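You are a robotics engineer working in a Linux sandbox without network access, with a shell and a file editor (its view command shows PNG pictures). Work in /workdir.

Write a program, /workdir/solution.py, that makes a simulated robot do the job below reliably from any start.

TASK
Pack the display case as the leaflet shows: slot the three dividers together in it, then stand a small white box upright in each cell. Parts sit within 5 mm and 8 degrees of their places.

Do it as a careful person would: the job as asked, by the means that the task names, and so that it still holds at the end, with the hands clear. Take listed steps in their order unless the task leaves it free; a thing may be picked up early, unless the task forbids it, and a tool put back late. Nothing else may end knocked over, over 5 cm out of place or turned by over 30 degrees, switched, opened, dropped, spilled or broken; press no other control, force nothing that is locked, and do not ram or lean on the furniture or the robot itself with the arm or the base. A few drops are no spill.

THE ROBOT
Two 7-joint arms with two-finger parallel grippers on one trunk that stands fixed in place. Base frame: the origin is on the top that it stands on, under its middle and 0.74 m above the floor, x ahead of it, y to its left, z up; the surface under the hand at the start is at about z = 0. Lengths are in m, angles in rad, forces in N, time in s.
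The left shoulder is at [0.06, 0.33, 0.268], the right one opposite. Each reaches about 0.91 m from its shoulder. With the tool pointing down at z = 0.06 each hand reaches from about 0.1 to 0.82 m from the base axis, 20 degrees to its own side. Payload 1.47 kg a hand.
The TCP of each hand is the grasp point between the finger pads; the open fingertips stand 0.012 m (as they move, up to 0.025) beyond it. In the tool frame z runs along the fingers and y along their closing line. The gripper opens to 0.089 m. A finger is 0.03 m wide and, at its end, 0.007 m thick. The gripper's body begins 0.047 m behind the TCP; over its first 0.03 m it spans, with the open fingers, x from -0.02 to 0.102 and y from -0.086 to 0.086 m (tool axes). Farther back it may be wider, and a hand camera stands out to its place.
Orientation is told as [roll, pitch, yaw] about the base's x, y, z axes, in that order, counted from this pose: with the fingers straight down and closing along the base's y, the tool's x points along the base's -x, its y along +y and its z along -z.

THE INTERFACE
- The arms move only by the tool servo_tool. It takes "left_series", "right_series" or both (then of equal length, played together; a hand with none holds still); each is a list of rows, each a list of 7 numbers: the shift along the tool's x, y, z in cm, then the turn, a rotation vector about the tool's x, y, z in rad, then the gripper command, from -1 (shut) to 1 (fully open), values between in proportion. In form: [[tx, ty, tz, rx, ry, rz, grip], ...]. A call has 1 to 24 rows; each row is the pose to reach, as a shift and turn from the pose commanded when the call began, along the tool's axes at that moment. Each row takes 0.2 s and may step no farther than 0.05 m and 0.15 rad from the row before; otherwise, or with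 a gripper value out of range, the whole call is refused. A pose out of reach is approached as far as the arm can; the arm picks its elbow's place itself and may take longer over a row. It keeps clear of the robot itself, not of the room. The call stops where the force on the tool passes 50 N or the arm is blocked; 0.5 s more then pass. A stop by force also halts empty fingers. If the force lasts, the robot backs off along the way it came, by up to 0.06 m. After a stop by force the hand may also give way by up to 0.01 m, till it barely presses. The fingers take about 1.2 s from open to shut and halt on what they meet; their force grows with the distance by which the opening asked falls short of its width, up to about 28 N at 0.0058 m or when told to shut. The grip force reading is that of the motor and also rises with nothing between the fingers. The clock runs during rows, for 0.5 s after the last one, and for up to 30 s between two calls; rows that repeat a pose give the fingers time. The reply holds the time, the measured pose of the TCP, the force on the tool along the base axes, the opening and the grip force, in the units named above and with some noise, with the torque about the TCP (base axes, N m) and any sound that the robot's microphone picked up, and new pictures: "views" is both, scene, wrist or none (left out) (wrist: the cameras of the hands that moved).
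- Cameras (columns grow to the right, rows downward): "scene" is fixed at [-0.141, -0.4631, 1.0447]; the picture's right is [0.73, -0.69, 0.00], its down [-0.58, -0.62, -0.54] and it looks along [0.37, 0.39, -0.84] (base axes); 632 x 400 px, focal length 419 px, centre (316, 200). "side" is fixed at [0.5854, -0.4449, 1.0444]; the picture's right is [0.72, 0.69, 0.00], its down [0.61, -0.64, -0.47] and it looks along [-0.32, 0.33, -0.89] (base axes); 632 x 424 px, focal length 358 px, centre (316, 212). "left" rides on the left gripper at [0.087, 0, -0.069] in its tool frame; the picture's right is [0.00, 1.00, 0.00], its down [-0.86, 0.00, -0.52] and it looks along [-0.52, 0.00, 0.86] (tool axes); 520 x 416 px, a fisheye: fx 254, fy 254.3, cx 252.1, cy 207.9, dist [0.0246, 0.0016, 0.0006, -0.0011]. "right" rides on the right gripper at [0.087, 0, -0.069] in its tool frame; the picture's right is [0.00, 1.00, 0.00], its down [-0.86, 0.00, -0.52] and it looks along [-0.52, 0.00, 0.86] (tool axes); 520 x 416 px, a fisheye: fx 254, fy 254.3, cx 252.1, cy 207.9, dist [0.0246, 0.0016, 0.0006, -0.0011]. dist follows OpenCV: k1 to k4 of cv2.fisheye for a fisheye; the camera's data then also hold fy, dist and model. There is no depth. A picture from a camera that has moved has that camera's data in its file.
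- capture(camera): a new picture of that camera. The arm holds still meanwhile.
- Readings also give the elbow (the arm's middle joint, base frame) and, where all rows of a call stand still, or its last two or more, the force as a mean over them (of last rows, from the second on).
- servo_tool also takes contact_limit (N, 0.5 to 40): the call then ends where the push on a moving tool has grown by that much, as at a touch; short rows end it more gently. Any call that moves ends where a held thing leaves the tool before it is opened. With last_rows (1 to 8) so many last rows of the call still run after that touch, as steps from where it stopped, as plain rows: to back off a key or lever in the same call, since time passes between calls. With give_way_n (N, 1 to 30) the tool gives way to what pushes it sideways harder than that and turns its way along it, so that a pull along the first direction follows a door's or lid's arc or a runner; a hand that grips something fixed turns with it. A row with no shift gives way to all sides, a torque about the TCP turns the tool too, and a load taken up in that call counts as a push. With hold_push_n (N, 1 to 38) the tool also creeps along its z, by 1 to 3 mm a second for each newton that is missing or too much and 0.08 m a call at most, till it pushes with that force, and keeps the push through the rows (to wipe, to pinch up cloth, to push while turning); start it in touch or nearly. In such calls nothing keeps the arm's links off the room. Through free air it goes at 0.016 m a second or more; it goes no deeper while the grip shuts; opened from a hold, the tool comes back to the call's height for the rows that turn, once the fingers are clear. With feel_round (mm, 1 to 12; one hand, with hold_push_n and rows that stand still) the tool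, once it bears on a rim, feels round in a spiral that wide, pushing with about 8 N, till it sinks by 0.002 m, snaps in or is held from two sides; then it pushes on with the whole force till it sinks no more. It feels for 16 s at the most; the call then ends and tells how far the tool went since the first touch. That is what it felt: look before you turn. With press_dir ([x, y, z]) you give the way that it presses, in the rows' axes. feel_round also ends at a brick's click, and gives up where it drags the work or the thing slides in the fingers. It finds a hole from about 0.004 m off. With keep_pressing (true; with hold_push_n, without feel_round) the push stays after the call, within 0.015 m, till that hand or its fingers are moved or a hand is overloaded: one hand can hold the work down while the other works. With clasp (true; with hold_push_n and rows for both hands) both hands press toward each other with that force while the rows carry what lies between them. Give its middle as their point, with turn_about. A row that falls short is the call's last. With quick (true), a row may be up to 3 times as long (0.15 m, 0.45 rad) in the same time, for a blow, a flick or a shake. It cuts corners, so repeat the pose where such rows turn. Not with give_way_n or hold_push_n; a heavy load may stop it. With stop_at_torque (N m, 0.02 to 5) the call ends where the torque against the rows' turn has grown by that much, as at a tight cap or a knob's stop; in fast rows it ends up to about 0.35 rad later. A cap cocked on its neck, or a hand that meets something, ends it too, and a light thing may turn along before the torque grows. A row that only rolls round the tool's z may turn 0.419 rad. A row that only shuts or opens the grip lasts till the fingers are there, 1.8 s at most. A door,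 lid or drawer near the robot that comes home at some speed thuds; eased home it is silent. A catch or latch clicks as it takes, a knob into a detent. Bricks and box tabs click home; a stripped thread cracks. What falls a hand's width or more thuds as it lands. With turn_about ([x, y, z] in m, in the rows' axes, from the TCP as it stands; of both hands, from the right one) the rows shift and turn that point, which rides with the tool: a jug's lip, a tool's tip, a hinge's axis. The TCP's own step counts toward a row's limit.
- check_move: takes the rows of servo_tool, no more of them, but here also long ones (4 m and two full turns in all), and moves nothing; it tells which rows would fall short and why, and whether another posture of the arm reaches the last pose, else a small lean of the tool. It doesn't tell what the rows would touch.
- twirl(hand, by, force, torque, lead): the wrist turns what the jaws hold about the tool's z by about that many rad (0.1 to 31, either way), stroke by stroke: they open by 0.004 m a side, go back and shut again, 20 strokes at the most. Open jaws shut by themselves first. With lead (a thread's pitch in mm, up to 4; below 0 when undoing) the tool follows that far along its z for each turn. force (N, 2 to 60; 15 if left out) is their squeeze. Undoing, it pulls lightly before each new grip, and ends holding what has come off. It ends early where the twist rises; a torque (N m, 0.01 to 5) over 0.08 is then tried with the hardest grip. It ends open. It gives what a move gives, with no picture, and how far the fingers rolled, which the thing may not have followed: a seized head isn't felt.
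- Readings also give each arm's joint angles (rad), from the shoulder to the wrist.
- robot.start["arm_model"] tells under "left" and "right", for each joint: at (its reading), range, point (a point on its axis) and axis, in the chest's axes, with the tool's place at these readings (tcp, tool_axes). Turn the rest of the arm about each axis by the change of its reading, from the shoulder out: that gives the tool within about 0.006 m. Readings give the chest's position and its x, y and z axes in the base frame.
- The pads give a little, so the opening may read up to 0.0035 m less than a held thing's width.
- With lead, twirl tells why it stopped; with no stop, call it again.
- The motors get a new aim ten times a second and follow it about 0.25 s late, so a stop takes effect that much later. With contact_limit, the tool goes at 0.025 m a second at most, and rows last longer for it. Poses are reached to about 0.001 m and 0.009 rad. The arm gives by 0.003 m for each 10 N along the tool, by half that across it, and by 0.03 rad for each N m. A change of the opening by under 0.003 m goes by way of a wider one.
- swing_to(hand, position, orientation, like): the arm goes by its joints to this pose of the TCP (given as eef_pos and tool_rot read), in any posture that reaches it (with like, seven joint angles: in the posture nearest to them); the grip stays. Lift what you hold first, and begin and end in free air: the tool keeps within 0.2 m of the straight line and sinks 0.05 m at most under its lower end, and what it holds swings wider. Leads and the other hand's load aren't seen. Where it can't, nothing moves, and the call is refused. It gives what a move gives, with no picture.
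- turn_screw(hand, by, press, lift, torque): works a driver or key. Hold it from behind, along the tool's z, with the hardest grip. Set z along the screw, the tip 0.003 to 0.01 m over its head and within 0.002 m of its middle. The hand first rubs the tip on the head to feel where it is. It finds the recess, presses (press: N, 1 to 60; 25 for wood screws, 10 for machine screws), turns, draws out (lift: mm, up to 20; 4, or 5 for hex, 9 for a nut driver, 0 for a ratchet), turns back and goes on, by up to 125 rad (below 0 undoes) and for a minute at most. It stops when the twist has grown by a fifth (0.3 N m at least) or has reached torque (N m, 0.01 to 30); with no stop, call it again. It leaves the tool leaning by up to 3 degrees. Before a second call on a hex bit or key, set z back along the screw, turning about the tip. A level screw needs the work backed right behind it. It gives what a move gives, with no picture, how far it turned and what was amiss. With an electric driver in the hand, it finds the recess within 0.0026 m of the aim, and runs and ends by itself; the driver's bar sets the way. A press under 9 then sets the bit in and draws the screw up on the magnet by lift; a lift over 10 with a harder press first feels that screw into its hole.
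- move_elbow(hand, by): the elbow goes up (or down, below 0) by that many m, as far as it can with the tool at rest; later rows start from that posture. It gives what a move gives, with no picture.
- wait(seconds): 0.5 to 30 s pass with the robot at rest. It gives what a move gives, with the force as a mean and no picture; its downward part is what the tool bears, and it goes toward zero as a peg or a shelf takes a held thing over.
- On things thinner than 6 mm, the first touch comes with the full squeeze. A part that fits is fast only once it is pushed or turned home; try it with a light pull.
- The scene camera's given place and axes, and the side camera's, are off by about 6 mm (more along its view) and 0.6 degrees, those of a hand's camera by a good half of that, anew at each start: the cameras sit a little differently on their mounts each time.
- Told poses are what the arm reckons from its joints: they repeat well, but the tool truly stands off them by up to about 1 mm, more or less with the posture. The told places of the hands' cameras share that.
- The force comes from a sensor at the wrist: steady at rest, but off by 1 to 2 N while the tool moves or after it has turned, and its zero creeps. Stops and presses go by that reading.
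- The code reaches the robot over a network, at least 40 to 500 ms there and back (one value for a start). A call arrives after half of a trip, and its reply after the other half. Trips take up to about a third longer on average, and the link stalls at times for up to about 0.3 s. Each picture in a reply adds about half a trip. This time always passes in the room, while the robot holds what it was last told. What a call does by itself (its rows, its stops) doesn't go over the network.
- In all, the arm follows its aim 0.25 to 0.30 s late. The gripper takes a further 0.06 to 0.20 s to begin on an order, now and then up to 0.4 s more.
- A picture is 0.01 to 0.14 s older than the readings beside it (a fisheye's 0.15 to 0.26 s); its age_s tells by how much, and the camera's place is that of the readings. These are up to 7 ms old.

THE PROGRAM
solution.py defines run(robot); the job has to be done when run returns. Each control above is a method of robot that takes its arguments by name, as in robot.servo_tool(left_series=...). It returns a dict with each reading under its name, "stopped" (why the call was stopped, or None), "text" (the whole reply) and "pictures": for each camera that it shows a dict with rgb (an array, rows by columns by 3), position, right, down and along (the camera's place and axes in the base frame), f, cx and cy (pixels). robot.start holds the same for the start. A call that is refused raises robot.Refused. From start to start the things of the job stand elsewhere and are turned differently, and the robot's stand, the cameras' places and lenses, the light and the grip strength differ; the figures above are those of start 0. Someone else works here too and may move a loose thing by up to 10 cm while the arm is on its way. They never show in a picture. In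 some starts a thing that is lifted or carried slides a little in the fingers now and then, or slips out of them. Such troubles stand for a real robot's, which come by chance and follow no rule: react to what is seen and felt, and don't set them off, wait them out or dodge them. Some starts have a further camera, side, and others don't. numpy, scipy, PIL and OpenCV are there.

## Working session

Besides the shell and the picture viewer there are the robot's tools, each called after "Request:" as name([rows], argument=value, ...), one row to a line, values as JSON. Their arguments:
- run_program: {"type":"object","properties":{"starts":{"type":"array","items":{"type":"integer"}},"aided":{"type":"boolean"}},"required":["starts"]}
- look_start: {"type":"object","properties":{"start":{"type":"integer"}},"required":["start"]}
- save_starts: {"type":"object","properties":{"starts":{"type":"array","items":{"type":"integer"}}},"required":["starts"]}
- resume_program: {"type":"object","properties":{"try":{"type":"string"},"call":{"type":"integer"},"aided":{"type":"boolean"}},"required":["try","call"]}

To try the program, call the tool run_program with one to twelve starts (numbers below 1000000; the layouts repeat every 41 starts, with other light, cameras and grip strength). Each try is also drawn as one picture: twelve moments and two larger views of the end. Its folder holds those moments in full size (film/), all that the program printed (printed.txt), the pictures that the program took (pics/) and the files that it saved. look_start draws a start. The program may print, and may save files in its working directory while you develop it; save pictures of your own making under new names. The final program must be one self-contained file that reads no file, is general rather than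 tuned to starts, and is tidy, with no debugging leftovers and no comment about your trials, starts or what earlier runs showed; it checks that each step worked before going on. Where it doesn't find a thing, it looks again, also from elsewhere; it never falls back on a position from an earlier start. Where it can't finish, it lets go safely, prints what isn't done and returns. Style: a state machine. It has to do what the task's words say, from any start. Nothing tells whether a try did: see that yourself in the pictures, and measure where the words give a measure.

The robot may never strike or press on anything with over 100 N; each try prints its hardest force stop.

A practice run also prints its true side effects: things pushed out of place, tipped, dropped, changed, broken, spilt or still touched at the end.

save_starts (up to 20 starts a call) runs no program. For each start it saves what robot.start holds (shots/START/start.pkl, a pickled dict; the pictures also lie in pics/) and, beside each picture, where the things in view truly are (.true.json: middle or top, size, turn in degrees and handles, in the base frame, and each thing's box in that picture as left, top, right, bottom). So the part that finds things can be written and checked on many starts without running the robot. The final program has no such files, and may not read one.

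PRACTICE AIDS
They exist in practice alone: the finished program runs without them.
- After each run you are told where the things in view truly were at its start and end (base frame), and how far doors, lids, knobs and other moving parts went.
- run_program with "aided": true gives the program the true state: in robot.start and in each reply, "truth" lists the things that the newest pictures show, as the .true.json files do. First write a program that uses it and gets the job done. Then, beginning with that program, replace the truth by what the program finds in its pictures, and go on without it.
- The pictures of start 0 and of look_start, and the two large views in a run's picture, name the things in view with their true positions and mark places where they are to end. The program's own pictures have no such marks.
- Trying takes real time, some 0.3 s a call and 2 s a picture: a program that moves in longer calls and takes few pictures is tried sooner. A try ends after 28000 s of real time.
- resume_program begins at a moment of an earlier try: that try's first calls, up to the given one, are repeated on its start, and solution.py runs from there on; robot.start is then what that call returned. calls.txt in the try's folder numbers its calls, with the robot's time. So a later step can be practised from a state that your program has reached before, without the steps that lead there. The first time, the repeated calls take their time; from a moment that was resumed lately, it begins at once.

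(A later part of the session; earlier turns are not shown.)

```bash
cd /workdir/dev; cat p5_job.py
```

```text
# ------------------------------------------------------------------------------ the job

SURVEYS = ([(angle, 0.36, 0.42, 0.3) for angle in (1.1, 0.45, -0.2, -0.85)],
           [(angle, 0.27, 0.44, 0.1) for angle in (1.5, 0.7, -0.1, -0.9)],
           [(angle, 0.42, 0.46, 0.5) for angle in (0.9, 0.4, -0.1, -0.6)])
# Turn of the hand, its lean, the camera's distance, and the point of the case that it looks at.
CALIBRATION_VIEWS = ((-1.9, 0, 0.20, (0, 0)), (-0.9, 0.4, 0.25, (0.04, 0)), (0, 0, 0.19, (-0.04, 0)),
                     (0.9, -0.15, 0.30, (0, 0)), (1.9, 0.15, 0.21, (0, 0)))
ROUND_VIEWS = ((-1.5, -0.2), (0, 0.75), (1.5, -0.2), (0, -0.2), (-0.9, 0.65), (0.9, 0.65), (0, 0.3), (-1.5, 0.1),
               (1.5, 0.1), (0, 1.0))
CAMERA_SPREADS = np.array([0.003, 0.003, 0.005, 0.007, 0.007, 0.007, 0.003])
LOOKOUT_HEIGHT = 0.23   # clear of a box that has landed on top of the dividers
SHOWING_HEIGHT = 0.30
TOUCH = 4               # N
INSERTION_FORCE = 7     # N
STROKE_FORCE = 8        # N
MOST_MISSES = 8
MOST_RESCUES = 16       # till the next part is packed
MOST_SETBACKS = 30
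MOST_STEPS = 500


@dataclass(eq=False)
class Place:
    """Where a part belongs; `pose` is in the frame of the case, whose y points away from the robot."""
    name: str
    kind: str
    pose: np.ndarray
    part: Thing = None


def packing_order():
    def place(name, kind, x=0.0, y=0.0, yaw=0.0):
        return Place(name, kind, upright((x, y, CARD + (SIZES[kind][2] - SIZES["case"][2]) / 2), yaw))

    rows = {"far": ROW_PITCH, "near": -ROW_PITCH, "middle": 0}
    columns = {"left": -COLUMN_PITCH / 2, "right": COLUMN_PITCH / 2}
    return ([place("the short divider", "short divider", yaw=np.pi / 2)]
            + [place(f"the {row} long divider", "long divider", y=rows[row] / 2) for row in ("far", "near")]
            + [place(f"the {row} {column} box", "box", columns[column], rows[row]) for row in rows for column in columns])


def sits_at(part, pose, proud):
    """Whether the part is at `pose`, either end first, or up to `proud` above it."""
    offset = inverse(pose) @ part.pose
    askew = max(tilt_of(offset), abs(wrap(yaw_of(offset), np.pi)))
    return np.linalg.norm(offset[:2, 3]) < 0.007 and -0.004 < offset[2, 3] < proud and askew < 0.1


class Aiming:
    """Learns from where a part is stopped how far the aim at its place is off."""

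    def __init__(self, place, goal):
        """`goal` is the part's pose in the frame of the case."""
        self.errors = lattice(np.arange(-18, 19), np.arange(-12, 13)) * 0.0005
        self.odds = (1 + np.sum((self.errors / (0.003, 0.002)) ** 2, axis=1)) ** -2
        # How far short it stops if it is too far toward its +x, +y, -x or -y, and if it is off in two of these ways.
        if place.kind == "box":
            beyond = carry(goal, np.r_[np.eye(3)[:2], -np.eye(3)[:2]] * (COLUMN_PITCH, ROW_PITCH, 0))
            outside = (np.abs(beyond) > np.array(SIZES["case"]) / 2).any(axis=1)
            self.ledges, self.corner = np.where(outside, 0.077, 0.088), 0.077
        elif place.kind == "long divider":
            self.ledges, self.corner = np.tile((0.077, 0.044), 2), 0.088
        else:
            self.ledges, self.corner = np.tile((0.045, 0.033), 2), 0.077

    def shortfalls(self, aim):
        off = self.errors + aim
        too_far = np.c_[off, -off] > 0.0012
        return np.maximum((too_far * self.ledges).max(axis=1), (too_far.sum(axis=1) > 1) * self.corner)

    def best(self):
        return max(self.errors, key=lambda aim: self.odds[self.shortfalls(aim) == 0].sum())

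    def learn(self, aim, shortfall):
        expected = self.shortfalls(aim)
        self.odds *= np.where(expected == 0, 0.002, 0.1 + np.exp(-((expected - shortfall) / 0.008) ** 2))


class Job:
    """The state machine. Each state is a method that does one step, checks it and returns the next state."""

    def __init__(self, robot):
        readings = dict(robot.start)
        self.robot = robot
        self.arms = [Arm(robot, name, readings) for name in ("right", "left")]
        self.arms[1].other, self.arms[0].other = self.arms
        self.bench = Bench(self.arms)
        self.places = packing_order()
        self.views = []
        self.surveys = self.setbacks = self.misses = self.rescues = 0
        self.calibrated = False
        self.barred = set()     # ways to take or bring a part that have failed since the last one was packed
        self.put_off = set()    # fallen parts that wait till there is more room round them
        self.doubted = set()    # places and fallen parts that were checked a second time
        self.place = self.part = self.transfer = self.aiming = self.remedy = None

    def run(self):
        state = self.raise_hands
        for _ in range(MOST_STEPS):
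            try:
                state = state()
            except (Setback, self.robot.Refused) as setback:
                print(f"Setback: {setback}")
                self.setbacks += 1
                state = self.recover
            if state == self.finish or self.setbacks > MOST_SETBACKS or self.rescues > MOST_RESCUES:
                break
        self.finish()

    # states: getting to know the bench

    def raise_hands(self):
        for arm in self.arms:
            arm.move(at_height(arm.aim, max(SWING_HEIGHT + 0.01, arm.aim[2, 3])))
        for arm in sorted(self.arms, key=lambda arm: -abs(arm.pose[1, 3])):
            arm.swing(arm.parking)
        return self.survey

    def survey(self):
        self.views = []
        for arm in (self.arm, self.arm.other):
            self.use(arm)
            arm.asked_opening = FULL_OPENING
            for viewpoint in SURVEYS[self.surveys % len(SURVEYS)]:
                if self.travel(arm, arm.outward(*viewpoint)):
                    self.views.append(arm.look())
        self.surveys += 1
        return self.find_parts if self.calibrated else self.find_case

    def find_case(self):
        self.bench.things = [thing for _, thing in find("case", self.views, [], 1)]
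        self.bench.things += [thing for _, thing in find("leaflet", self.views, self.bench.things, 1, 0.65)]
        if len(self.bench.things) < 2 and self.surveys < len(SURVEYS):
            return self.survey
        return self.calibrate_cameras if self.bench.case else self.finish

    def calibrate_cameras(self):
        for arm in (self.arm, self.arm.other):
            self.use(arm)
            self.views += self.look_at_case(arm)
            views = [view for view in self.views if view.arm is arm]
            if not views or calibrate(views, self.bench.case, self.bench.things, CAMERA_SPREADS) < 80:
                raise Setback(f"the {arm.name} camera does not show the rim of the case well enough")
        self.calibrated = True
        return self.find_parts

    def find_parts(self):
        things = self.bench.things
        if not self.bench.stand:
            for _, self.bench.stand in find("stand", self.views, things, 1, 0.45):
                things += [Thing(kind, self.bench.stand.pose @ frame((0, y, 0))) for kind, y in STAND_SLOTS]
        for kind in PARTS:
            if kind in self.missing and (self.bench.stand or kind == "box"):
                things += [thing for _, thing in find(kind, self.views, things, self.missing.count(kind))]
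        return self.find_fallen if self.missing and self.part else self.take_stock

    def take_stock(self):
        return self.survey if self.missing and self.surveys < len(SURVEYS) else self.choose

    # states: fetching a part

    def choose(self):
        """Picks the part and the grasp for the next place, so that the later places can be served as well."""
        places = [place for place in self.places if not place.part]
        if not places:
            return self.inspect
        self.place = places[0]
        loose = self.bench.all(self.place.kind, packed=False)
        if not loose:
            return self.survey if self.surveys < len(SURVEYS) else self.finish
        parts = [part for part in loose if not part.astray]
        self.transfer = parts and self.best_transfer(parts, places)
        for self.part in loose:
            if self.part.astray and not (self.transfer and self.part in self.put_off):
                return self.examine
        if not self.transfer:
            self.barred.clear()
            raise Setback(f"no arm can bring {self.place.name}")
        self.part = self.transfer.part
        return self.approach

    def approach(self):
        transfer, part = self.transfer, self.part
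        self.use(transfer.arm)
        self.barred.add(transfer.key)
        self.arm.asked_opening = approach_opening(part)
        if not self.travel(self.arm, lifted(part, part.pose) @ transfer.grasp):
            return self.choose
        self.spot_part(0.012)
        return self.grip if self.rehearse() else self.choose

    def grip(self):
        arm, part, grasp = self.arm, self.part, self.transfer.grasp
        arm.move(shifted(part.pose @ grasp, 0.05 * UP))
        self.spot_part(0.005 if part.kind == "box" else 0.008)
        if not arm.move(shifted(part.pose @ grasp, 0.04 * UP), part.pose @ grasp, step=0.005, contact_limit=5):
            raise Setback(f"the fingers did not get down round the {part.kind}")
        arm.settle(part.pose @ grasp)
        arm.set_opening(0)
        view = arm.look()
        arm.hold = Hold(part, inverse(upright(part.middle, yaw_of(view.tool @ inverse(grasp)))) @ view.tool)
        self.check_grip()
        arm.hold.watch(view)
        self.barred.discard(self.transfer.key)
        return self.lift

    def lift(self):
        self.raise_part()
        self.check_hold()
        return self.bring

    def bring(self):
        if not self.travel(self.arm, lifted(self.part, self.transfer.goal) @ self.arm.hold.grasp):
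            self.check_grip()
            self.barred |= {self.arm, self.transfer.key}
            raise Setback(f"the {self.arm.name} arm finds no way to carry the {self.part.kind}")
        self.aiming, self.misses = Aiming(self.place, inverse(self.bench.case.pose) @ self.transfer.goal), 0
        return self.align if self.transfer.packs else self.set_down

    def set_down(self):
        """Stands the held box on the bench, for another grasp."""
        self.check_grip()
        self.let_go(self.arm)
        self.part.pose = self.transfer.goal
        return self.examine if self.part.astray else self.choose

    # states: packing it

    def align(self):
        """Holds the part level just above its place."""
        self.check_hold()
        self.arm.move(self.hovering(self.transfer.goal) @ self.arm.hold.grasp, step=0.015)
        self.check_hold()
        return self.insert

    def insert(self):
        """Lowers the part gently; where it meets something, it is lifted again for a better aim."""
        arm, aim = self.arm, self.aiming.best()
        goal = self.transfer.goal @ frame((*aim, 0))
        stages = [self.hovering(goal), shifted(goal, 0.094 * UP), shifted(goal, 0.05 * UP)]
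        if self.part.kind == "box" and self.misses:
            stages[1:2] = self.corner_first(goal)
        for stage in stages:
            if not arm.move(stage @ arm.hold.grasp, step=0.003, contact_limit=INSERTION_FORCE):
                break
            arm.settle(stage @ arm.hold.grasp)
        else:
            seat = goal @ arm.hold.grasp
            arm.move(shifted(seat, self.last_height(seat) * UP), step=0.003, contact_limit=INSERTION_FORCE)
        self.check_grip()
        if self.part.kind == "box" and self.part.middle[2] - goal[2, 3] < 0.05:
            return self.release
        self.check_hold()
        shortfall = self.part.middle[2] - goal[2, 3]
        if shortfall < min(self.aiming.ledges.min() - 0.009, 0.033):
            return self.release
        only_a_leaning_divider = self.part.kind == "box" and not self.misses and shortfall > 0.083
        if not only_a_leaning_divider:
            self.aiming.learn(aim, shortfall)
        self.misses += 1
        arm.move(at_height(arm.aim, (self.hovering(goal) @ arm.hold.grasp)[2, 3]), step=0.01)
        may_hang_askew = self.part.kind != "box" and arm.hold.slide.any()
        if self.misses >= (3 if may_hang_askew else MOST_MISSES):
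            raise Setback(f"{self.place.name} does not go in")
        return self.insert

    def release(self):
        self.arm.set_opening(self.arm.opening + 0.011)
        self.arm.hold = None
        return self.press

    def press(self):
        """Pushes the part home with the shut fingers, and feels how high its top then stands."""
        part, excess = self.part, self.feel_top(finger=1)
        if excess < -0.003:
            excess = self.feel_top(finger=-1)
        if abs(excess) > 0.003:
            raise Setback(f"the top of {self.place.name} is {1000 * excess:.0f} mm off its height")
        part.pose, part.packed, part.astray, self.place.part = self.transfer.goal, True, False, part
        self.barred.clear()
        self.surveys = self.rescues = 0
        self.arm.withdraw()
        return self.choose

    def inspect(self):
        """Looks whether each box shows its striped top in its cell; one that does not is felt again."""
        self.arm.asked_opening = FULL_OPENING
        views = self.look_round(self.bench.case.middle + 0.08 * UP, 2, 0.22)
        for self.place in self.places:
            self.part = self.place.part
            if self.part.kind == "box" and self.place not in self.doubted:
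                if sum(mark.response is stripe for view in views for mark, _ in sight(view, self.part, 0.005, [])) < 6:
                    self.doubted.add(self.place)
                    self.part.packed, self.place.part = False, None
                    return self.revisit
        return self.finish

    def revisit(self):
        """Takes a hand over a part that seems to be in its place, to press it."""
        part = self.part
        ways = [(arm, grasp, cost) for arm in self.arms for grasp, cost in grasps(part, PICKING_OFFSETS)]
        self.transfer = self.bench.cheapest_transfer(part, self.goal_of(self.place), ways, self.barred)
        if self.transfer:
            self.use(self.transfer.arm)
            self.barred.add(self.transfer.key)
            if self.travel(self.arm, lifted(part, self.transfer.goal) @ self.transfer.grasp):
                return self.press
        raise Setback(f"no hand gets over {self.place.name}")

    # states: finding a lost part

    def recover(self):
        """Gets the hands clear. A part that is still held is measured anew, any other is looked for."""
        self.arm.come_to_rest()
        for arm in self.arms:
            if not arm.holds:
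                self.let_go(arm)
        if self.arm.holds:
            self.raise_part()
            return self.remeasure_case if self.misses == MOST_MISSES else self.regrasp
        if not self.calibrated:
            return self.survey
        return self.search if self.part in self.bench.things and not self.part.packed else self.take_stock
< truncated lines 328-590 >
...acked.")

    # moves

    def use(self, arm):
        """One arm works; the other waits behind the bench's edge."""
        self.park(arm.other)
        self.arm = arm

    def park(self, arm):
        if arm.parked:
            return
        if arm.other.parked and not arm.may_swing(arm.aim):
            self.travel(arm, arm.gate_to(arm.aim))
        if not arm.may_swing(arm.aim):
            self.step_aside(arm)
        tangled = not arm.may_swing(arm.aim)
        if tangled and not arm.hold and arm.aim[2, 3] > SHOWING_HEIGHT - 0.03:
            self.step_aside(arm.other)
            arm.swing(arm.aside)
        if not self.travel(arm, arm.parking):
            raise Setback(f"the {arm.name} arm cannot get out of the way")

    def step_aside(self, arm):
        if not arm.parked:
            self.travel(arm, arm.aside)

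    def travel(self, arm, end):
        """Takes the hand, with what it holds, to `end` by a clear way; tells whether it got there."""
        if not np.isfinite(arm.strain(end)):
            return False
        if not arm.hold and arm.may_swing(arm.aim) and arm.may_swing(end) and arm.swing(end):
            return True
        if arm.parked:
            arm.swing(arm.gate_to(end) if arm.other.parked else arm.aside)
        path = next(filter(arm.can_follow, self.routes(arm, arm.aim, end, arm.hold)), None)
        if path is None or not arm.move(*path, step=0.048):
            return False
        if not arm.hold and arm.other.parked and np.abs(arm.elbow_up(end) - arm.joints).max() > 0.35:
            arm.swing(end)
        return True

    def routes(self, arm, start, end, hold):
        """A few clear paths for the hand with what it holds."""
        if hold:
            routes = self.bench.routes(arm, start, end, hold.width, load_balls(hold.part, hold.grasp), [hold.part])
        else:
            routes = self.bench.routes(arm, start, end, max(arm.opening, arm.asked_opening))
        return itertools.islice(routes, 10)

    def rehearse(self):
        """Asks the robot whether it can make the whole transfer, before anything is touched."""
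        part, grasp, goal = self.part, self.transfer.grasp, self.transfer.goal
        high = lifted(part, part.pose) @ grasp
        return any(self.arm.can_follow([part.pose @ grasp, high, *path, goal @ grasp])
                   for path in self.routes(self.arm, high, lifted(part, goal) @ grasp, Hold(part, grasp)))

    def come_down(self, arm, pose, opening):
        """Feels the way down to `pose`; tells whether the arm has a way there at all."""
        high, *lower = way_in(pose)
        arm.asked_opening = opening
        if not (self.travel(arm, high) and arm.can_follow(lower)):
            return False
        arm.set_opening(opening)
        if not arm.move(*lower, step=0.004, contact_limit=TOUCH):
            raise Setback(f"the {arm.name} hand met something on its way to the {self.part.kind}")
        arm.settle(pose)
        return True

    def stroke(self, arm, start, end):
        """Presses the shut fingers on the part and takes them from `start` to `end`; gives the force on them there."""
        self.use(arm)
        if not self.come_down(arm, shifted(start, 0.008 * UP), 0):
            raise Setback(f"the {arm.name} arm does not get to the {self.part.kind}")
        unloaded = arm.reading("force")
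        if arm.move(shifted(start, -0.015 * UP), step=0.001, contact_limit=2):
            raise Setback(f"the {self.part.kind} is not under the fingers")
        end = at_height(end, arm.aim[2, 3])
        arm.move(end, step=max(0.0015, apart(arm.aim, end)[0] / 23.5), hold_push_n=STROKE_FORCE)
        arm.aim = arm.pose
        return arm.reading("force") - unloaded

    def straddle(self, way):
        """Gets the open fingers round a flat divider, which barely fits: one nudges it, then the other comes down.

        The hand swerves as the divider does, and ends level where a finger has to get right down to the bench.
        """
        arm, part, first, tip = self.arm, self.part, way.first, fingertip(FULL_OPENING)
        middle = carry(inverse(arm.aim), part.middle)[0]
        touch = np.clip(middle, -FINGER_WIDTH / 2, FINGER_WIDTH / 2)
        swerve = first * NUDGE * (middle - touch) / ((middle - touch) ** 2 + part.half[0] ** 2 / 3)
        on_bench, skew = needs_the_bench(part.pose @ way.grasp), levelling(part.pose @ way.grasp)
        turn = turned_about((touch, first * FULL_OPENING / 2, tip), (skew - first * SPAN_ROLL, 0, swerve))
        nudge = frame(turn[:3, :3] @ (0, -first * (SPAN_GAP + NUDGE), -0.0003))
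        arm.move(backed_off(arm.aim, -0.009), step=0.0008, contact_limit=2)
        arm.move(arm.aim @ nudge, step=0.0015, contact_limit=TOUCH)
        arm.move(backed_off(arm.aim @ turn, 0.003), step=0.004, contact_limit=TOUCH)
        if not arm.move(backed_off(arm.aim, -0.016 - abs(skew) * FULL_OPENING), step=0.001, contact_limit=2) and on_bench:
            arm.move(arm.aim, rest=4, hold_push_n=STROKE_FORCE)
            arm.aim = arm.pose

    def raise_part(self):
        """Lifts the held part straight up to the height at which it is carried."""
        arm = self.arm
        arm.move(shifted(arm.aim, 0.03 * UP), step=0.012)
        self.check_grip()
        high = lifted(self.part, self.part.pose) @ arm.hold.grasp
        if high[2, 3] > arm.aim[2, 3]:
            arm.move(at_height(arm.aim, high[2, 3]))

    def present(self, poses):
        """Takes the held part to the first of the poses that the arm gets to."""
        arrived = any(self.arm.holds and self.travel(self.arm, pose @ self.arm.hold.grasp) for pose in poses)
        self.check_grip()
        if not arrived:
            self.put_down()
            raise Setback(f"the {self.arm.name} arm cannot hold the {self.part.kind} up")

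    def put_down(self):
        """Sets the held part down on a free spot, or else on what is below it."""
        arm = self.arm
        self.step_aside(arm.other)
        pose = arm.pose @ inverse(arm.hold.grasp)
        slant = inverse(upright(pose[:3, 3], yaw_of(pose))) @ pose
        for place, turn in itertools.product(self.bench.free_places(self.part)[:60:3], (np.eye(4), HALF_TURN)):
            if self.travel(arm, lifted(self.part, place @ turn @ slant) @ arm.hold.grasp):
                break
        self.part.pose = arm.pose @ inverse(arm.hold.grasp)
        self.let_go(arm)

    @staticmethod
    def let_go(arm):
        """Lowers what is in the fingers till it rests on something, opens them and draws the hand clear."""
        arm.set_opening(arm.asked_opening)
        if arm.opening > arm.asked_opening + 0.0012:
            arm.move(at_height(arm.aim, 0), step=0.004, contact_limit=TOUCH)
            arm.set_opening(arm.opening + 0.012)
        arm.hold = None
        arm.withdraw()

    def look_round(self, target, count, distance):
        """Up to `count` views of `target` from different sides."""
        arm, views = self.arm, []
        for turn, lean in ROUND_VIEWS:
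            if len(views) < count:
                views += self.look_from(arm, view_pose(target, arm.azimuth(target) + turn, lean, distance), LOOKOUT_HEIGHT)
        return views

    def look_at_case(self, arm):
        case, views = self.bench.case, []
        for turn, lean, distance, spot in CALIBRATION_VIEWS:
            target = carry(case.pose, (*spot, case.half[2]))
            views += self.look_from(arm, view_pose(target, arm.azimuth(target) + turn, lean, distance), HAND_FLOOR)
        return views

    def look_from(self, arm, pose, floor):
        return [arm.look()] if self.travel(arm, at_height(pose, max(pose[2, 3], floor))) else []

    # checks and measurements

    def check_grip(self):
        arm = self.arm
        if not arm.holds:
            raise Setback(f"the {self.part.kind} is not in the fingers, which stand {1000 * arm.opening:.0f} mm apart")
        self.part.pose = arm.pose @ inverse(arm.hold.grasp)

    def check_hold(self):
        """Takes a picture and finds in it how the part sits in the fingers."""
        view = self.arm.look()
        if self.arm.holds and self.arm.hold.update(view) < 0.4:
            raise Setback(f"the {self.part.kind} has slid in the fingers")
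        self.check_grip()

    def feel_top(self, finger):
        """Presses on the part in its place with one of the shut fingers; gives how much too high its top is."""
        arm, part, goal = self.arm, self.part, self.transfer.goal
        touch = goal @ frame((0, finger * FINGER_THICKNESS / 2, 0)) @ self.transfer.grasp
        tips = carry(touch, lattice((-FINGER_WIDTH / 2, FINGER_WIDTH / 2), [0], [fingertip(0)]))
        touch = shifted(touch, (goal[2, 3] + part.half[2] - tips[:, 2].min()) * UP)
        above = shifted(touch, (max(0, part.middle[2] - goal[2, 3]) + 0.008) * UP)
        arm.move(at_height(arm.aim, above[2, 3] + 0.004), step=0.01)
        arm.set_opening(0)
        if arm.opening < 0.001:
            arm.move(above, shifted(touch, -0.007 * UP), step=0.002, contact_limit=INSERTION_FORCE)
        return arm.pose[2, 3] - touch[2, 3]

    def spot_part(self, reach):
        """Measures the waiting part from above."""
        part = copy.copy(self.part)
        marks = measure(part, self.arm.look(), reach, [thing for thing in self.bench.things if thing is not self.part])
        if len(marks) < 7 or (part.kind == "box" and not any(mark.along[1] for mark in marks)):
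            raise Setback(f"the {part.kind} is not where it was")
        self.part.pose = part.pose

    def remeasure_neighbours(self, views):
        """Looks whether the part has pushed the stand or other loose parts as it fell, and tells if so."""
        skin, stand, pushed = carry(self.part.pose, self.part.skin()), self.bench.stand, False
        if stand and stand.distance(skin).min() < 0.07:
            score, plate = home_in("plate", place_of(stand), views, [], 0.007, 14)
            if score > max(0.6, likeness("plate", place_of(stand)[None], views, [])[0] + 0.25):
                stand.pose, pushed = at_height(plate.pose, stand.middle[2]), True
        for other in [thing for thing in self.bench.things if thing.kind in PARTS and not thing.packed]:
            if other is not self.part and other.distance(skin).min() < 0.07:
                pose, rating = self.finder(other, views).follow(other.pose, loyalty=0.15)
                if rating < LEAST_RATING / 3:
                    self.bench.things.remove(other)
                    pushed = True
                elif not sits_at(other, pose, 0.004):
                    other.pose, other.astray, pushed = pose, True, True
        return pushed

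    def finder(self, part, views):
        return Finder(part.kind, views, self.bench.solids([part]), self.bench.case)

    # plans

    @property
    def missing(self):
        """The kind of each part whose whereabouts are not known."""
        needed = [place.kind for place in self.places]
        return [kind for kind in PARTS for _ in range(needed.count(kind) - len(self.bench.all(kind)))]

    def goal_of(self, place):
        return self.bench.case.pose @ place.pose

    def onward(self, arm, grasp):
        """The transfer that takes the part to its place in this grasp, or None."""
        return self.bench.cheapest_transfer(self.part, self.goal_of(self.place), [(arm, grasp, 0)], ())

    def best_transfer(self, parts, places):
        """A transfer for the first of the places; failing that, one that stands a box elsewhere."""
        pickups = {part: self.bench.pickups(part, part.pose) for part in parts}
        options = [[self.bench.cheapest_transfer(part, self.goal_of(place), pickups[part], self.barred) for part in parts]
                   for place in places[:len(parts)]]
        costs = np.array([[option.cost if option else 100 for option in row] for row in options], float)
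        costs[0] *= 1.5
        relays = (self.relay(part, pickups[part], np.eye(4)) for part in parts if part.kind == "box" and pickups[part])
        return options[0][linear_sum_assignment(costs)[1][0]] or next(filter(None, relays), None)

    def clearing(self):
        """A transfer that stands a box elsewhere which hems the fallen part in, or None."""
        skin = carry(self.part.pose, self.part.skin())
        gaps = {box: box.distance(skin).min() for box in self.bench.all("box", packed=False)
                if not box.astray and box not in self.barred}
        near = [box for box in sorted(gaps, key=gaps.get) if gaps[box] < 0.12]
        return next(filter(None, (self.relay(box, self.bench.pickups(box, box.pose), np.eye(4)) for box in near)), None)

    def relay(self, box, pickups, turn):
        """A transfer that stands the box, turned from upright by `turn`, where it can be fetched again."""
        bench, options = self.bench, []
        for rank, place in enumerate(bench.free_places(box)[:240:3]):
            transfer = len(options) < 4 and bench.cheapest_transfer(box, place @ turn, pickups, self.barred)
            sequel = transfer and self.sequel(box, place @ turn)
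            if sequel:
                options.append((transfer.cost + sequel.cost + 0.05 * rank, transfer))
        return min(options, key=first_of, default=(0, None))[1]

    def sequel(self, box, pose):
        """How a box that stands at `pose` gets to its place, or at least nearer to upright; or None."""
        quarter_turns = round(tilt_of(pose) / (np.pi / 2))
        if not quarter_turns:
            return self.bench.cheapest_transfer(box, self.goal_of(self.place), self.bench.pickups(box, pose), ())
        way = Rescue(self.bench, box).seizure(pose, ())
        return way if way and regrasps_after(box, way.grasp) < quarter_turns else None

    def hovering(self, goal):
        """The part's pose over `goal`, clear of all that is in the case."""
        top = max(thing.middle[2] + thing.half[2] for thing in self.bench.packing)
        return at_height(goal, max(top, 0.091) + 0.012 + self.part.half[2])

    def corner_first(self, goal):
        """Poses by which a box enters with the corner by the short divider, and so parts the long ones."""
        x, _, z = self.part.half
        inward = np.sign((self.bench.case.middle - goal[:3, 3]) @ goal[:3, 0])
        tipped = goal @ turned_about((inward * x, 0, 0.005 - z), (0, inward * 0.11, 0))
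        return [shifted(tipped, 0.094 * UP), shifted(tipped, 0.080 * UP), shifted(goal, 0.080 * UP)]

    def last_height(self, seat):
        """How far above `seat` the way down ends: the fingers do not fit in beside a packed box."""
        fingers = placed_balls(seat, hand_balls(2 * self.part.half[1]))
        beside = [box for box in self.bench.all("box", packed=True) if (box.distance(fingers[:, :3]) < fingers[:, 3]).any()]
        lowest = (fingers[:, 2] - fingers[:, 3]).min()
        return max([box.middle[2] + box.half[2] + 0.001 - lowest for box in beside], default=-0.004)


def run(robot):
    Job(robot).run()
```

```bash
cd /workdir/dev; sed -n 326,592p p5_job.py
```

```text
            return self.survey
        return self.search if self.part in self.bench.things and not self.part.packed else self.take_stock

    def search(self):
        """Looks from high up at where the part was last known."""
        hand = self.arm.pose[:2, 3]
        back = (self.part.middle[:2] - hand) / 2
        target = np.r_[hand + unit(back) * min(np.linalg.norm(back), 0.12), 0.03]
        self.arm.asked_opening = FULL_OPENING
        self.bench.things.remove(self.part)
        self.views, self.surveys = self.look_round(target, 3, 0.40), 0
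        return self.find_fallen

    def find_fallen(self):
        """Seeks a missing part, however it lies, in the latest views."""
        if self.part in self.bench.things or self.part.kind not in self.missing:
            self.part = Thing(self.missing[0], np.eye(4))
        found = [self.finder(self.part, pair).search() for pair in zip(self.views, self.views[1:])]
        pose, rating = max(found, key=lambda result: result[1], default=(None, 0))
        if rating < LEAST_RATING / 2:
            return self.take_stock
        self.part.pose, self.part.astray = pose, True
        self.bench.things.append(self.part)
        return self.examine

    def examine(self):
        """Measures from near by how the part lies."""
        part, views = self.part, []
        for arm in sorted(self.arms, key=lambda arm: np.linalg.norm(arm.shoulder - part.middle) - 0.15 * (arm is self.arm)):
            if len(views) < 3:
                self.use(arm)
                arm.asked_opening = FULL_OPENING
                views += self.look_round(part.middle, *((6, 0.26) if part in self.doubted else (4, 0.30)))
        expected, rating = part.pose, 0
        if views:
            part.pose, rating = self.finder(part, views).follow(expected)
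            if apart(expected, part.pose)[0] < 0.08 and self.remeasure_neighbours(views):
                part.pose, rating = self.finder(part, views).follow(part.pose)
        if rating < LEAST_RATING:
            self.bench.things.remove(part)
            return self.take_stock
        return self.judge if apart(expected, part.pose)[0] < 0.08 else self.examine

    def judge(self):
        """Tells a part that has landed in a place, or stands as it should, from one that has to be rescued."""
        part, vacant = self.part, [place for place in self.places if not place.part]
        for self.place in vacant:
            if self.place.kind == part.kind and sits_at(part, self.goal_of(self.place), 0.02):
                return self.revisit
        self.place = vacant[0]
        stood = standing(part.kind, (*part.middle[:2], yaw_of(part.pose))).pose
        if sits_at(part, stood, 0.004) and self.bench.case.distance(part.middle) > 0:
            part.pose, part.astray = stood, False
        if self.missing and self.surveys < len(SURVEYS):
            return self.find_fallen
        return self.rescue if part.astray and part.kind == self.place.kind else self.choose

    # states: getting a fallen part back

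    def rescue(self):
        """Takes the part as it lies if a hand can; else tips it up, slides it away or makes room round it."""
        part, plans = self.part, Rescue(self.bench, self.part)
        self.rescues += 1
        self.remedy = plans.seizure(part.pose, self.barred)
        if self.remedy:
            return self.seize
        in_the_way = self.bench.case.distance(carry(part.pose, part.skin()) * (1, 1, 0.1)).min() < 0
        if not in_the_way and part not in self.put_off:
            self.put_off.add(part)
            if any(not other.astray for other in self.bench.all(part.kind, packed=False)):
                return self.choose
        self.remedy = plans.tipping(part.pose, self.barred) or plans.freeing_slide(self.barred)
        self.transfer = None if self.remedy else self.clearing()
        if self.transfer:
            self.part = self.transfer.part
            self.barred.add(self.part)
            return self.approach
        self.remedy = self.remedy or plans.tipping(part.pose, self.barred, hands=1) or plans.slide_inward(self.barred)
        if self.remedy:
            return self.tip_up if isinstance(self.remedy, Tipping) else self.slide
        if not self.barred and part in self.doubted:
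            print(f"No hand can get at the fallen {part.kind}.")
            return self.finish
        self.barred.clear()
        self.doubted.add(part)
        return self.examine

    def seize(self):
        way, part = self.remedy, self.part
        self.use(way.arm)
        self.barred.add(way.key)
        if not self.come_down(self.arm, part.pose @ way.reach, way.opening):
            return self.rescue
        if way.first:
            self.straddle(way)
        self.arm.set_opening(width_in(part, way.grasp) - 0.017)     # if they miss, the fingers catch nothing else
        self.arm.hold = Hold(part, inverse(part.pose) @ self.arm.pose if way.first else way.grasp)
        return self.ease_up if way.skew > SPAN_ROLL else self.lift_out

    def ease_up(self):
        """A part that is pinched askew while it rests on something only turns into line as the fingers rise."""
        arm, before = self.arm, np.inf
        while not arm.holds and arm.hold.width < arm.opening < before - 0.0004:
            before = arm.opening
            arm.move(shifted(arm.aim, 0.018 * UP), step=0.003, contact_limit=15)
        return self.lift_out

    def lift_out(self):
        """A part that stands cocked in the case is first pushed straight, or it would take the case along."""
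        arm, part = self.arm, self.part
        self.check_grip()
        self.use(arm)
        foot = part.half * (-np.sign(part.pose[2, 0]), 0, -1)
        if tilt_of(part.pose) < 0.3 and self.bench.case.distance(carry(part.pose, foot) + 0.005 * UP) < 0:
            straight = upright(carry(part.pose, foot), yaw_of(part.pose)) @ frame(-foot)
            arm.move(straight @ arm.hold.grasp, step=0.004, contact_limit=INSERTION_FORCE)
        for rise in (0.025, 0.075):
            arm.move(shifted(arm.aim, rise * UP), step=0.005, contact_limit=15)
            self.check_grip()
        self.raise_part()
        return self.regrasp

    def tip_up(self):
        """Raises one end of a lying box; a box that only slides holds the fingers back instead of pushing them on."""
        way = self.remedy
        self.barred.add(way.key)
        back, _, up = self.stroke(way.arm, *way.stroke()) @ way.hinge[:3, :3]
        if up < 2 or back > 0.15 * up:
            raise Setback("the box has not risen")
        self.part.pose = way.outcome(self.part.pose, RAISED)
        return self.push_upright if way.grasp is None else self.catch

    def catch(self):
        """The other hand takes the raised end, lightly as long as the first one presses on the box."""
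        part, grasp, presser, self.arm = self.part, self.remedy.grasp, self.arm, self.arm.other
        if not self.come_down(self.arm, part.pose @ grasp, FULL_OPENING):
            raise Setback(f"the {self.arm.name} arm does not get to the raised box")
        self.arm.set_opening(width_in(part, grasp) - 0.001)
        presser.withdraw()
        self.arm.set_opening(0)
        self.arm.hold = Hold(part, grasp)
        return self.lift_out

    def push_upright(self):
        """With no second hand in reach: pushes the foot of the raised box under it."""
        self.arm.move(shifted(self.arm.aim, -FOLLOW_THROUGH * UP), step=0.004, contact_limit=STROKE_FORCE)
        self.arm.withdraw()
        return self.examine

    def slide(self):
        way, part = self.remedy, self.part
        target = shifted(part.pose, (way.end - way.start)[:3, 3])
        self.barred |= {spot_of(part.pose), spot_of(target)}
        self.use(way.arm)
        if way.pressing:
            self.stroke(way.arm, way.start, way.end)
        elif self.come_down(way.arm, way.start, 0):
            way.arm.move(way.end, step=0.004, contact_limit=TOUCH)
        way.arm.withdraw()
        part.pose = target
        return self.examine

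    def regrasp(self):
        """Gets a known grasp: a divider is measured in the hand, a box stood down as upright as can be."""
        if self.part.kind != "box":
            return self.show
        self.use(self.arm)
        self.part.astray, grasp = True, self.arm.hold.grasp
        for turn in map(quarter_turn, (0, 1, -1, 2)):
            self.transfer = slant_of(turn @ grasp) < MOST_SLANT and self.relay(self.part, [(self.arm, grasp, 0)], turn)
            if self.transfer:
                return self.bring
        return self.lay_aside

    def show(self):
        """Holds the divider up to the other hand's camera, to measure how it sits in the fingers."""
        arm, part, hold = self.arm, self.part, self.arm.hold
        self.step_aside(arm.other)
        pose = tool_pose((0, 0, 0), 0.5 * arm.side) @ inverse(hold.grasp)
        self.present([shifted(pose, (x, 0.03 * arm.side, SHOWING_HEIGHT) - pose[:3, 3]) for x in (0.33, 0.27, 0.39)])
        arm.other.asked_opening = FULL_OPENING
        views = []
        for distance, turn in itertools.product((0.23, 0.28), (0.9, 0.05, 0.5)):
            pose = view_pose(part.middle, -arm.side * (np.pi / 2 - turn), -0.85, distance)
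            if len(views) < 2 and self.travel(arm.other, pose):
                views.append(arm.other.look())
        self.check_grip()
        if views:
            pose, rating = self.finder(part, views).refine(arm.pose @ hold.possible_poses())
            if rating > LEAST_RATING:
                hold.correct(inverse(arm.pose) @ pose)
        self.transfer = arm not in self.barred and suits_packing(part, hold.grasp) and self.onward(arm, hold.grasp)
        return self.level if self.transfer else self.hand_over

    def hand_over(self):
        """The other hand takes the divider by its top, or by an end if there is no room at the top."""
        giver, taker, part = self.arm, self.arm.other, self.part
        plans, given = Rescue(self.bench, part), giver.hold.grasp
        options = sorted(plans.takeovers(given), key=lambda option: option[1] + 10 * (not self.onward(taker, option[0])))
        for taken, _ in options:
            pose = plans.meeting(giver, given, taken)
            if pose is not None:
                break
        else:
            return self.lay_aside
        self.step_aside(taker)
        self.present([pose])
        taker.asked_opening = approach_opening(part)
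        waiting = backed_off(part.pose @ taken, STANDOFF)
        if not self.travel(taker, waiting):
            return self.lay_aside
        if taker.move(part.pose @ taken, step=0.004, contact_limit=TOUCH):
            taker.set_opening(0)
        if not taker.grips(width_in(part, taken)):
            taker.set_opening(approach_opening(part))
            taker.move(waiting, step=0.01)
            raise Setback(f"the {taker.name} hand did not get hold of the {part.kind}")
        self.arm, taker.hold, giver.hold = taker, Hold(part, taken), None
        self.barred -= {giver, taker}
        giver.set_opening(giver.opening + 0.016)
        giver.move(backed_off(giver.aim, STANDOFF), step=0.008)
        self.check_grip()
        return self.show

    def level(self):
        """Turns the divider upright and takes note of its pattern, as after an ordinary grip."""
        self.use(self.arm)
        self.check_grip()
        self.present([upright(self.part.middle, yaw_of(self.part.pose))])
        self.arm.hold.watch(self.arm.look())
        return self.bring

    def lay_aside(self):
        """Puts down a part that cannot be passed on, to take it in another way."""
        self.put_down()
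        return self.search

    def remeasure_case(self):
        """The free hand looks whether the case has moved."""
        self.misses = 0
        self.step_aside(self.arm)
        self.check_grip()
        self.arm.other.asked_opening = FULL_OPENING
        views, case = self.look_at_case(self.arm.other), self.bench.case
        hiders = [thing for thing in self.bench.things if thing is not case]
        trials = [copy.copy(case), *(thing for _, thing in find("case", views, [], 1, 0.2))]
        if views:
            change = max(trials, key=lambda trial: calibrate(views, trial, hiders, 0 * CAMERA_SPREADS)).pose @ inverse(case.pose)
            for thing in self.bench.packing:
                thing.pose = change @ thing.pose
        return self.regrasp

    def finish(self):
        """The last state: lets go, clears the hands away and tells what is not done."""
        try:
            if self.arm.holds:
                self.put_down()
            for arm in self.arms:
                self.let_go(arm)
            for arm in self.arms:
                self.park(arm)
        except (Setback, self.robot.Refused) as setback:
            print(f"Setback: {setback}")
        undone = [place.name for place in self.places if not place.part]
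        print("Not in place: " + ", ".join(undone) + "." if undone else "The case is packed.")

    # moves
```

```bash
cd /workdir/dev; cat p3_plan.py
```

```text
# ------------------------------------------------------------------------------ planning

MAST = np.array([(0.03, 0, 0.085, 0.04), (0, 0, 0.03, 0.045), (-0.07, 0, 0.085, 0.04)]
                + [(*point, 0.024) for point in np.linspace((0, 0, 0.1), (-0.19, 0, 0.75), 20)])
CARRY_FLOOR = 0.145     # the lowest that a load's underside travels
# A long divider is held off its middle, where the fingers would land on the short one.
PICKING_OFFSETS = {"box": (0, -0.02, 0.02), "short divider": (0, 0.02), "long divider": (0.03, 0.05)}
TAKING_OFFSETS = {"short divider": (0, -0.03, 0.03, -0.055, 0.055), "long divider": (0.03, -0.03, 0.055, -0.055)}


@dataclass
class Transfer:
    """One way to take a part and put it somewhere."""
    arm: Arm
    part: Thing
    grasp: np.ndarray   # the tool's pose in the part's frame
    goal: np.ndarray    # the part's pose when put down
    cost: float
    packs: bool         # False if the part is only stood elsewhere

    @property
    def key(self):
        return self.arm, self.part, *self.grasp.round(3).flat, *self.goal.round(2).flat


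class Bench:
    """What is known to stand on the bench, and the ways round it."""

    def __init__(self, arms):
        self.arms = arms
        self.things = []
        self.stand = None

    def all(self, kind, packed=None):
        return [t for t in self.things if kind in t.kind and packed in (None, t.packed)]

    @property
    def case(self):
        return next(iter(self.all("case")), None)

    @property
    def packing(self):
        """The case and what is in it."""
        return [thing for thing in self.things if thing.packed or thing is self.case]

    def solids(self, skip=()):
        """The things in detail, with what holds the case and the dividers, and the arms."""
        def block(kind, owner, middle, size):
            return Thing(kind, at_height(owner, 0) @ frame(middle), size=size)

        case, (length, width, height) = self.case.pose, SIZES["case"]
        solids = [thing for thing in self.things if thing not in (*skip, self.case)]
        solids.append(block("lining", case, (0, 0, CARD / 2), (length - CARD, width - CARD, CARD)))
        for s in (-1, 1):
            for kind, inset in (("wall", CARD / 2), ("lining", 3 * CARD / 2)):
                solids += [block(kind, case, (s * (length - inset) / 2, 0, height / 2), (CARD / 2, width - inset, height)),
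                           block(kind, case, (0, s * (width - inset) / 2, height / 2), (length - inset, CARD / 2, height))]
            solids += [block("bracket", case, (s * (length / 2 + 0.004), 0, 0.015), (0.006, width + 0.012, 0.03)),
                       block("bracket", case, (s * (length / 2 + 0.016), 0, 0.003), (0.03, width + 0.012, 0.006))]
        if self.stand:
            solids.append(block("plate", self.stand.pose, (0, 0, STAND_FLOOR / 2), SIZES["plate"]))
            solids += [block("jaws", self.stand.pose, (x, y, 0.015), (0.024, 0.024, 0.03))
                       for x in (-0.055, 0.055) for _, y in STAND_SLOTS]
        return solids + [block("flange", frame(arm.shoulder), (0, 0, 0.006), (0.11, 0.11, 0.012)) for arm in self.arms]

    def room(self, balls, skip=()):
        """The least gap between the balls and the bench, its back board, the things and the mast."""
        points, radii = balls[:, :3], balls[:, 3]
        gaps = [points[:, 2]] + [thing.distance(points) for thing in self.things if thing not in skip]
        if self.case:
            gaps.append(self.case.middle[0] + BOARD_BEHIND_CASE - points[:, 0])
        return min([ball_gap(balls, MAST)] + [(gap - radii).min() for gap in gaps])

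    def leeway(self, arm, pose, joints, opening, other, load=None, skip=()):
        """The least gap round the arm, its hand and its load (balls in the tool frame); `other` is the other arm."""
        links = arm.link_balls(joints)
        hand = placed_balls(pose, hand_balls(opening))
        moving = np.r_[links[3:], hand]
        gap = min(self.room(moving, skip), ball_gap(moving, other) - 0.018, ball_gap(hand, links[:6]) - 0.014)
        if load is not None:
            load = placed_balls(pose, load)
            gap = min(gap, self.room(load, skip), ball_gap(load, np.r_[links, other]), load[:, 2].min() - 0.05)
        return gap

    def free_places(self, part):
        """Upright poses of `part` on the bench, clear of everything; the roomy and central ones first."""
        places = lattice(np.arange(0.22, 0.56, 0.04), np.arange(-0.48, 0.49, 0.04), np.arange(4) * np.pi / 4)
        poses = [upright((x, y, part.half[2]), yaw) for x, y, yaw in places]
        skins = np.array([carry(pose, part.skin()) for pose in poses])
        rooms = np.min([thing.distance(skins).min(axis=1) for thing in (*self.solids([part]), self.case)], axis=0)
        costs = np.hypot(places[:, 0] - 0.35, places[:, 1]) + 8 * np.maximum(0.09 - rooms, 0)
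        for fallen in [thing for thing in self.things if thing.astray and thing is not part]:
            costs += 8 * np.maximum(0.16 - fallen.distance(skins).min(axis=1), 0)
        return [poses[k] for k in np.argsort(costs) if rooms[k] > 0.025]

    def ways(self, arm, start, end):
        """Paths from `start` to `end`, shortest first; each turns the hand the way its wrist allows."""
        a, b = start[:3, 3], end[:3, 3]
        headings = []
        for pose in (start, end):
            nominal = arm.azimuth(pose[:3, 3]) + arm.span_and_roll(pose)[1]
            headings.append(nominal + wrap(heading_of(pose) - nominal))
        tilts = [inverse(upright(pose[:3, 3], heading_of(pose))) @ pose for pose in (start, end)]
        z = (a[2] + b[2]) / 2
        vias = [[]] + [[(x, (a[1] + b[1]) / 2, z)] for x in (0.2, 0.27, 0.34, 0.41)]
        vias += [[(x, a[1], a[2]), (x, b[1], b[2])] for x in (0.27, 0.34, 0.41)]
        vias += [[(b[0], a[1], z)], [(a[0], b[1], z)]]
        for radius in (0.27, 0.34, 0.44):
            angles = np.linspace(arm.azimuth(a), arm.azimuth(b), 4)
            vias.append([(*(arm.shoulder[:2] + radius * np.array([np.cos(t), np.sin(t)])), z) for t in angles])
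        for top in (max(a[2], b[2]), 0.36):
            vias.append([(*a[:2], max(a[2], top)), (*b[:2], max(b[2], top))])
        lines = [np.array([a, *via, b]) for via in vias]
        lengths = [np.r_[0, np.cumsum(np.linalg.norm(np.diff(line, axis=0), axis=1) + 1e-6)] for line in lines]
        for line, length in sorted(zip(lines, lengths), key=lambda pair: pair[1][-1]):
            for window in ((0, 1), (0.3, 0.7), (0.5, 1), (0, 0.5)):
                turning = np.hypot(headings[1] - headings[0], apart(*tilts)[1]) / (window[1] - window[0])
                path = []
                for share in np.linspace(0, 1, 2 + int(max(length[-1] / 0.04, turning / 0.13)))[1:]:
                    position = [np.interp(share * length[-1], length, axis) for axis in line.T]
                    turned = np.interp(share, window, (0, 1))
                    path.append(upright(position, np.interp(turned, (0, 1), headings)) @ between(*tilts, turned))
                yield path

    def routes(self, arm, start, end, opening, load=None, skip=()):
        """The clear paths from `start` to `end`; those that pass something narrowly come last."""
        last, other = arm.elbow_up(end), arm.other.balls()
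        if last is None:
            return
        at_start, at_end = (self.leeway(arm, pose, joints, opening, other, load, skip)
                            for pose, joints in ((start, arm.joints), (end, last)))
        needed, wanted = np.minimum((0.005, 0.015), min(at_start, at_end) - 0.003)
        narrow = []
        for path in self.ways(arm, start, end) if at_end > 0 else ():
            joints, gap = arm.joints, np.inf
            for pose in path:
                joints = arm.solve(pose, joints)
                if joints is None or abs(joints[6]) > 3.0:
                    break
                gap = min(gap, self.leeway(arm, pose, joints, opening, other, load, skip))
                if gap < needed:
                    break
            else:
                if gap < wanted:
                    narrow.append((-gap, path))
                else:
                    yield path
        yield from (path for _, path in sorted(narrow, key=first_of))

    def column_cost(self, arm, part, grasp, pose, opening, skip):
        """What it costs to hold `part` at `pose` and straight above it, up to carrying height."""
        low = pose @ grasp
        high = lifted(part, pose) @ grasp
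        cost = arm.strain(low) + arm.strain(high)
        if not np.isfinite(cost):
            return np.inf
        gap = np.inf
        for share in (0, 0.5, 1):
            tool = between(low, high, share)
            joints = arm.elbow_up(tool)
            if joints is None:
                return np.inf
            gap = min(gap, self.leeway(arm, tool, joints, opening, arm.other.parked_balls, skip=skip))
        return cost + 3 * max(0, 1 - gap / 0.015) ** 2 if gap > 0 else np.inf

    def pickups(self, part, pose):
        """The (arm, grasp, cost) by which `part` can be lifted if it stands at `pose`, cheapest first."""
        options = [(arm, grasp, cost + self.column_cost(arm, part, grasp, pose, approach_opening(part), [part]))
                   for arm in self.arms for grasp, cost in grasps(part, PICKING_OFFSETS)]
        return sorted((option for option in options if np.isfinite(option[2])), key=lambda option: option[2])

    def cheapest_transfer(self, part, goal, pickups, barred):
        """The cheapest way to bring `part` to `goal`, either end first, or None."""
        packs = self.case.distance(goal[:3, 3]) < 0
        opening, skip = (2 * part.half[1], [part, *self.packing]) if packs else (approach_opening(part), [part])
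        best, least = None, np.inf
        for (arm, grasp, cost), pose in itertools.product(pickups, (goal, turned_about(goal[:3, 3], np.pi * UP) @ goal)):
            option = Transfer(arm, part, grasp, pose, cost, packs)
            if cost < least and option.key not in barred:
                option.cost += self.column_cost(arm, part, grasp, pose, opening, skip)
                if option.cost < least:
                    best, least = option, option.cost
        return best


def ball_gap(first, second):
    distances = np.linalg.norm(first[:, None, :3] - second[None, :, :3], axis=2)
    return (distances - first[:, None, 3] - second[None, :, 3]).min()


def lifted(part, pose):
    return at_height(pose, CARRY_FLOOR + np.abs(pose[2, :3]) @ part.half)


def load_balls(part, grasp):
    points = carry(inverse(grasp), part.skin())
    return np.c_[points, np.zeros(len(points))]


def approach_opening(part):
    return 2 * part.half[1] + 0.020


def width_in(part, grasp):
    return 2 * part.half[np.abs(grasp[:3, 1]).argmax()]


def quarter_turn(count):
    return frame(rotvec=(0, count * np.pi / 2, 0))


def pinch(part, end, offset, lean, edge=0, depth=0.030):
    """The tool's pose in the part's frame for a pinch on its top, or on the edge so many quarter turns on."""
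    beyond = fingertip(2 * part.half[1]) * np.cos(lean) + FINGER_WIDTH / 2 * abs(np.sin(lean))
    position = (offset - 0.012 * np.sin(lean), 0, part.half[0 if edge % 2 else 2] - depth + beyond)
    return quarter_turn(edge) @ upright((0, 0, 0), end) @ tool_pose(position, 0, lean)


def grasps(part, offsets):
    """Pinches on the top of `part`, with their costs; the first of the offsets is the best."""
    for end, offset, lean in itertools.product((0, np.pi), offsets[part.kind], (0, 0.2, -0.2, 0.4, -0.4)):
        grasp = pinch(part, end, offset, lean, depth=0.022 if part.kind == "box" else 0.030)
        yield grasp, 2.5 * abs(lean) + 1.2 * (offset != offsets[part.kind][0])


def suits_packing(part, grasp):
    """Whether a divider can be lowered into the case in this grasp."""
    x, _, z = carry(grasp, (0, 0, fingertip(2 * part.half[1])))
    least = 0.02 if part.kind == "long divider" else 0
    return slant_of(grasp) < 0.5 and least <= abs(x) < part.half[0] - 0.025 and 0.007 < part.half[2] - z < 0.042


def view_pose(target, heading, lean, distance):
    """The tool pose from which the hand's camera sees `target` clear of the fingers."""
    pose = tool_pose(target, heading, lean)
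    return pose @ frame(-CAMERA_PLACE - distance * np.array([-np.sin(0.28), 0, np.cos(0.28)]))
```

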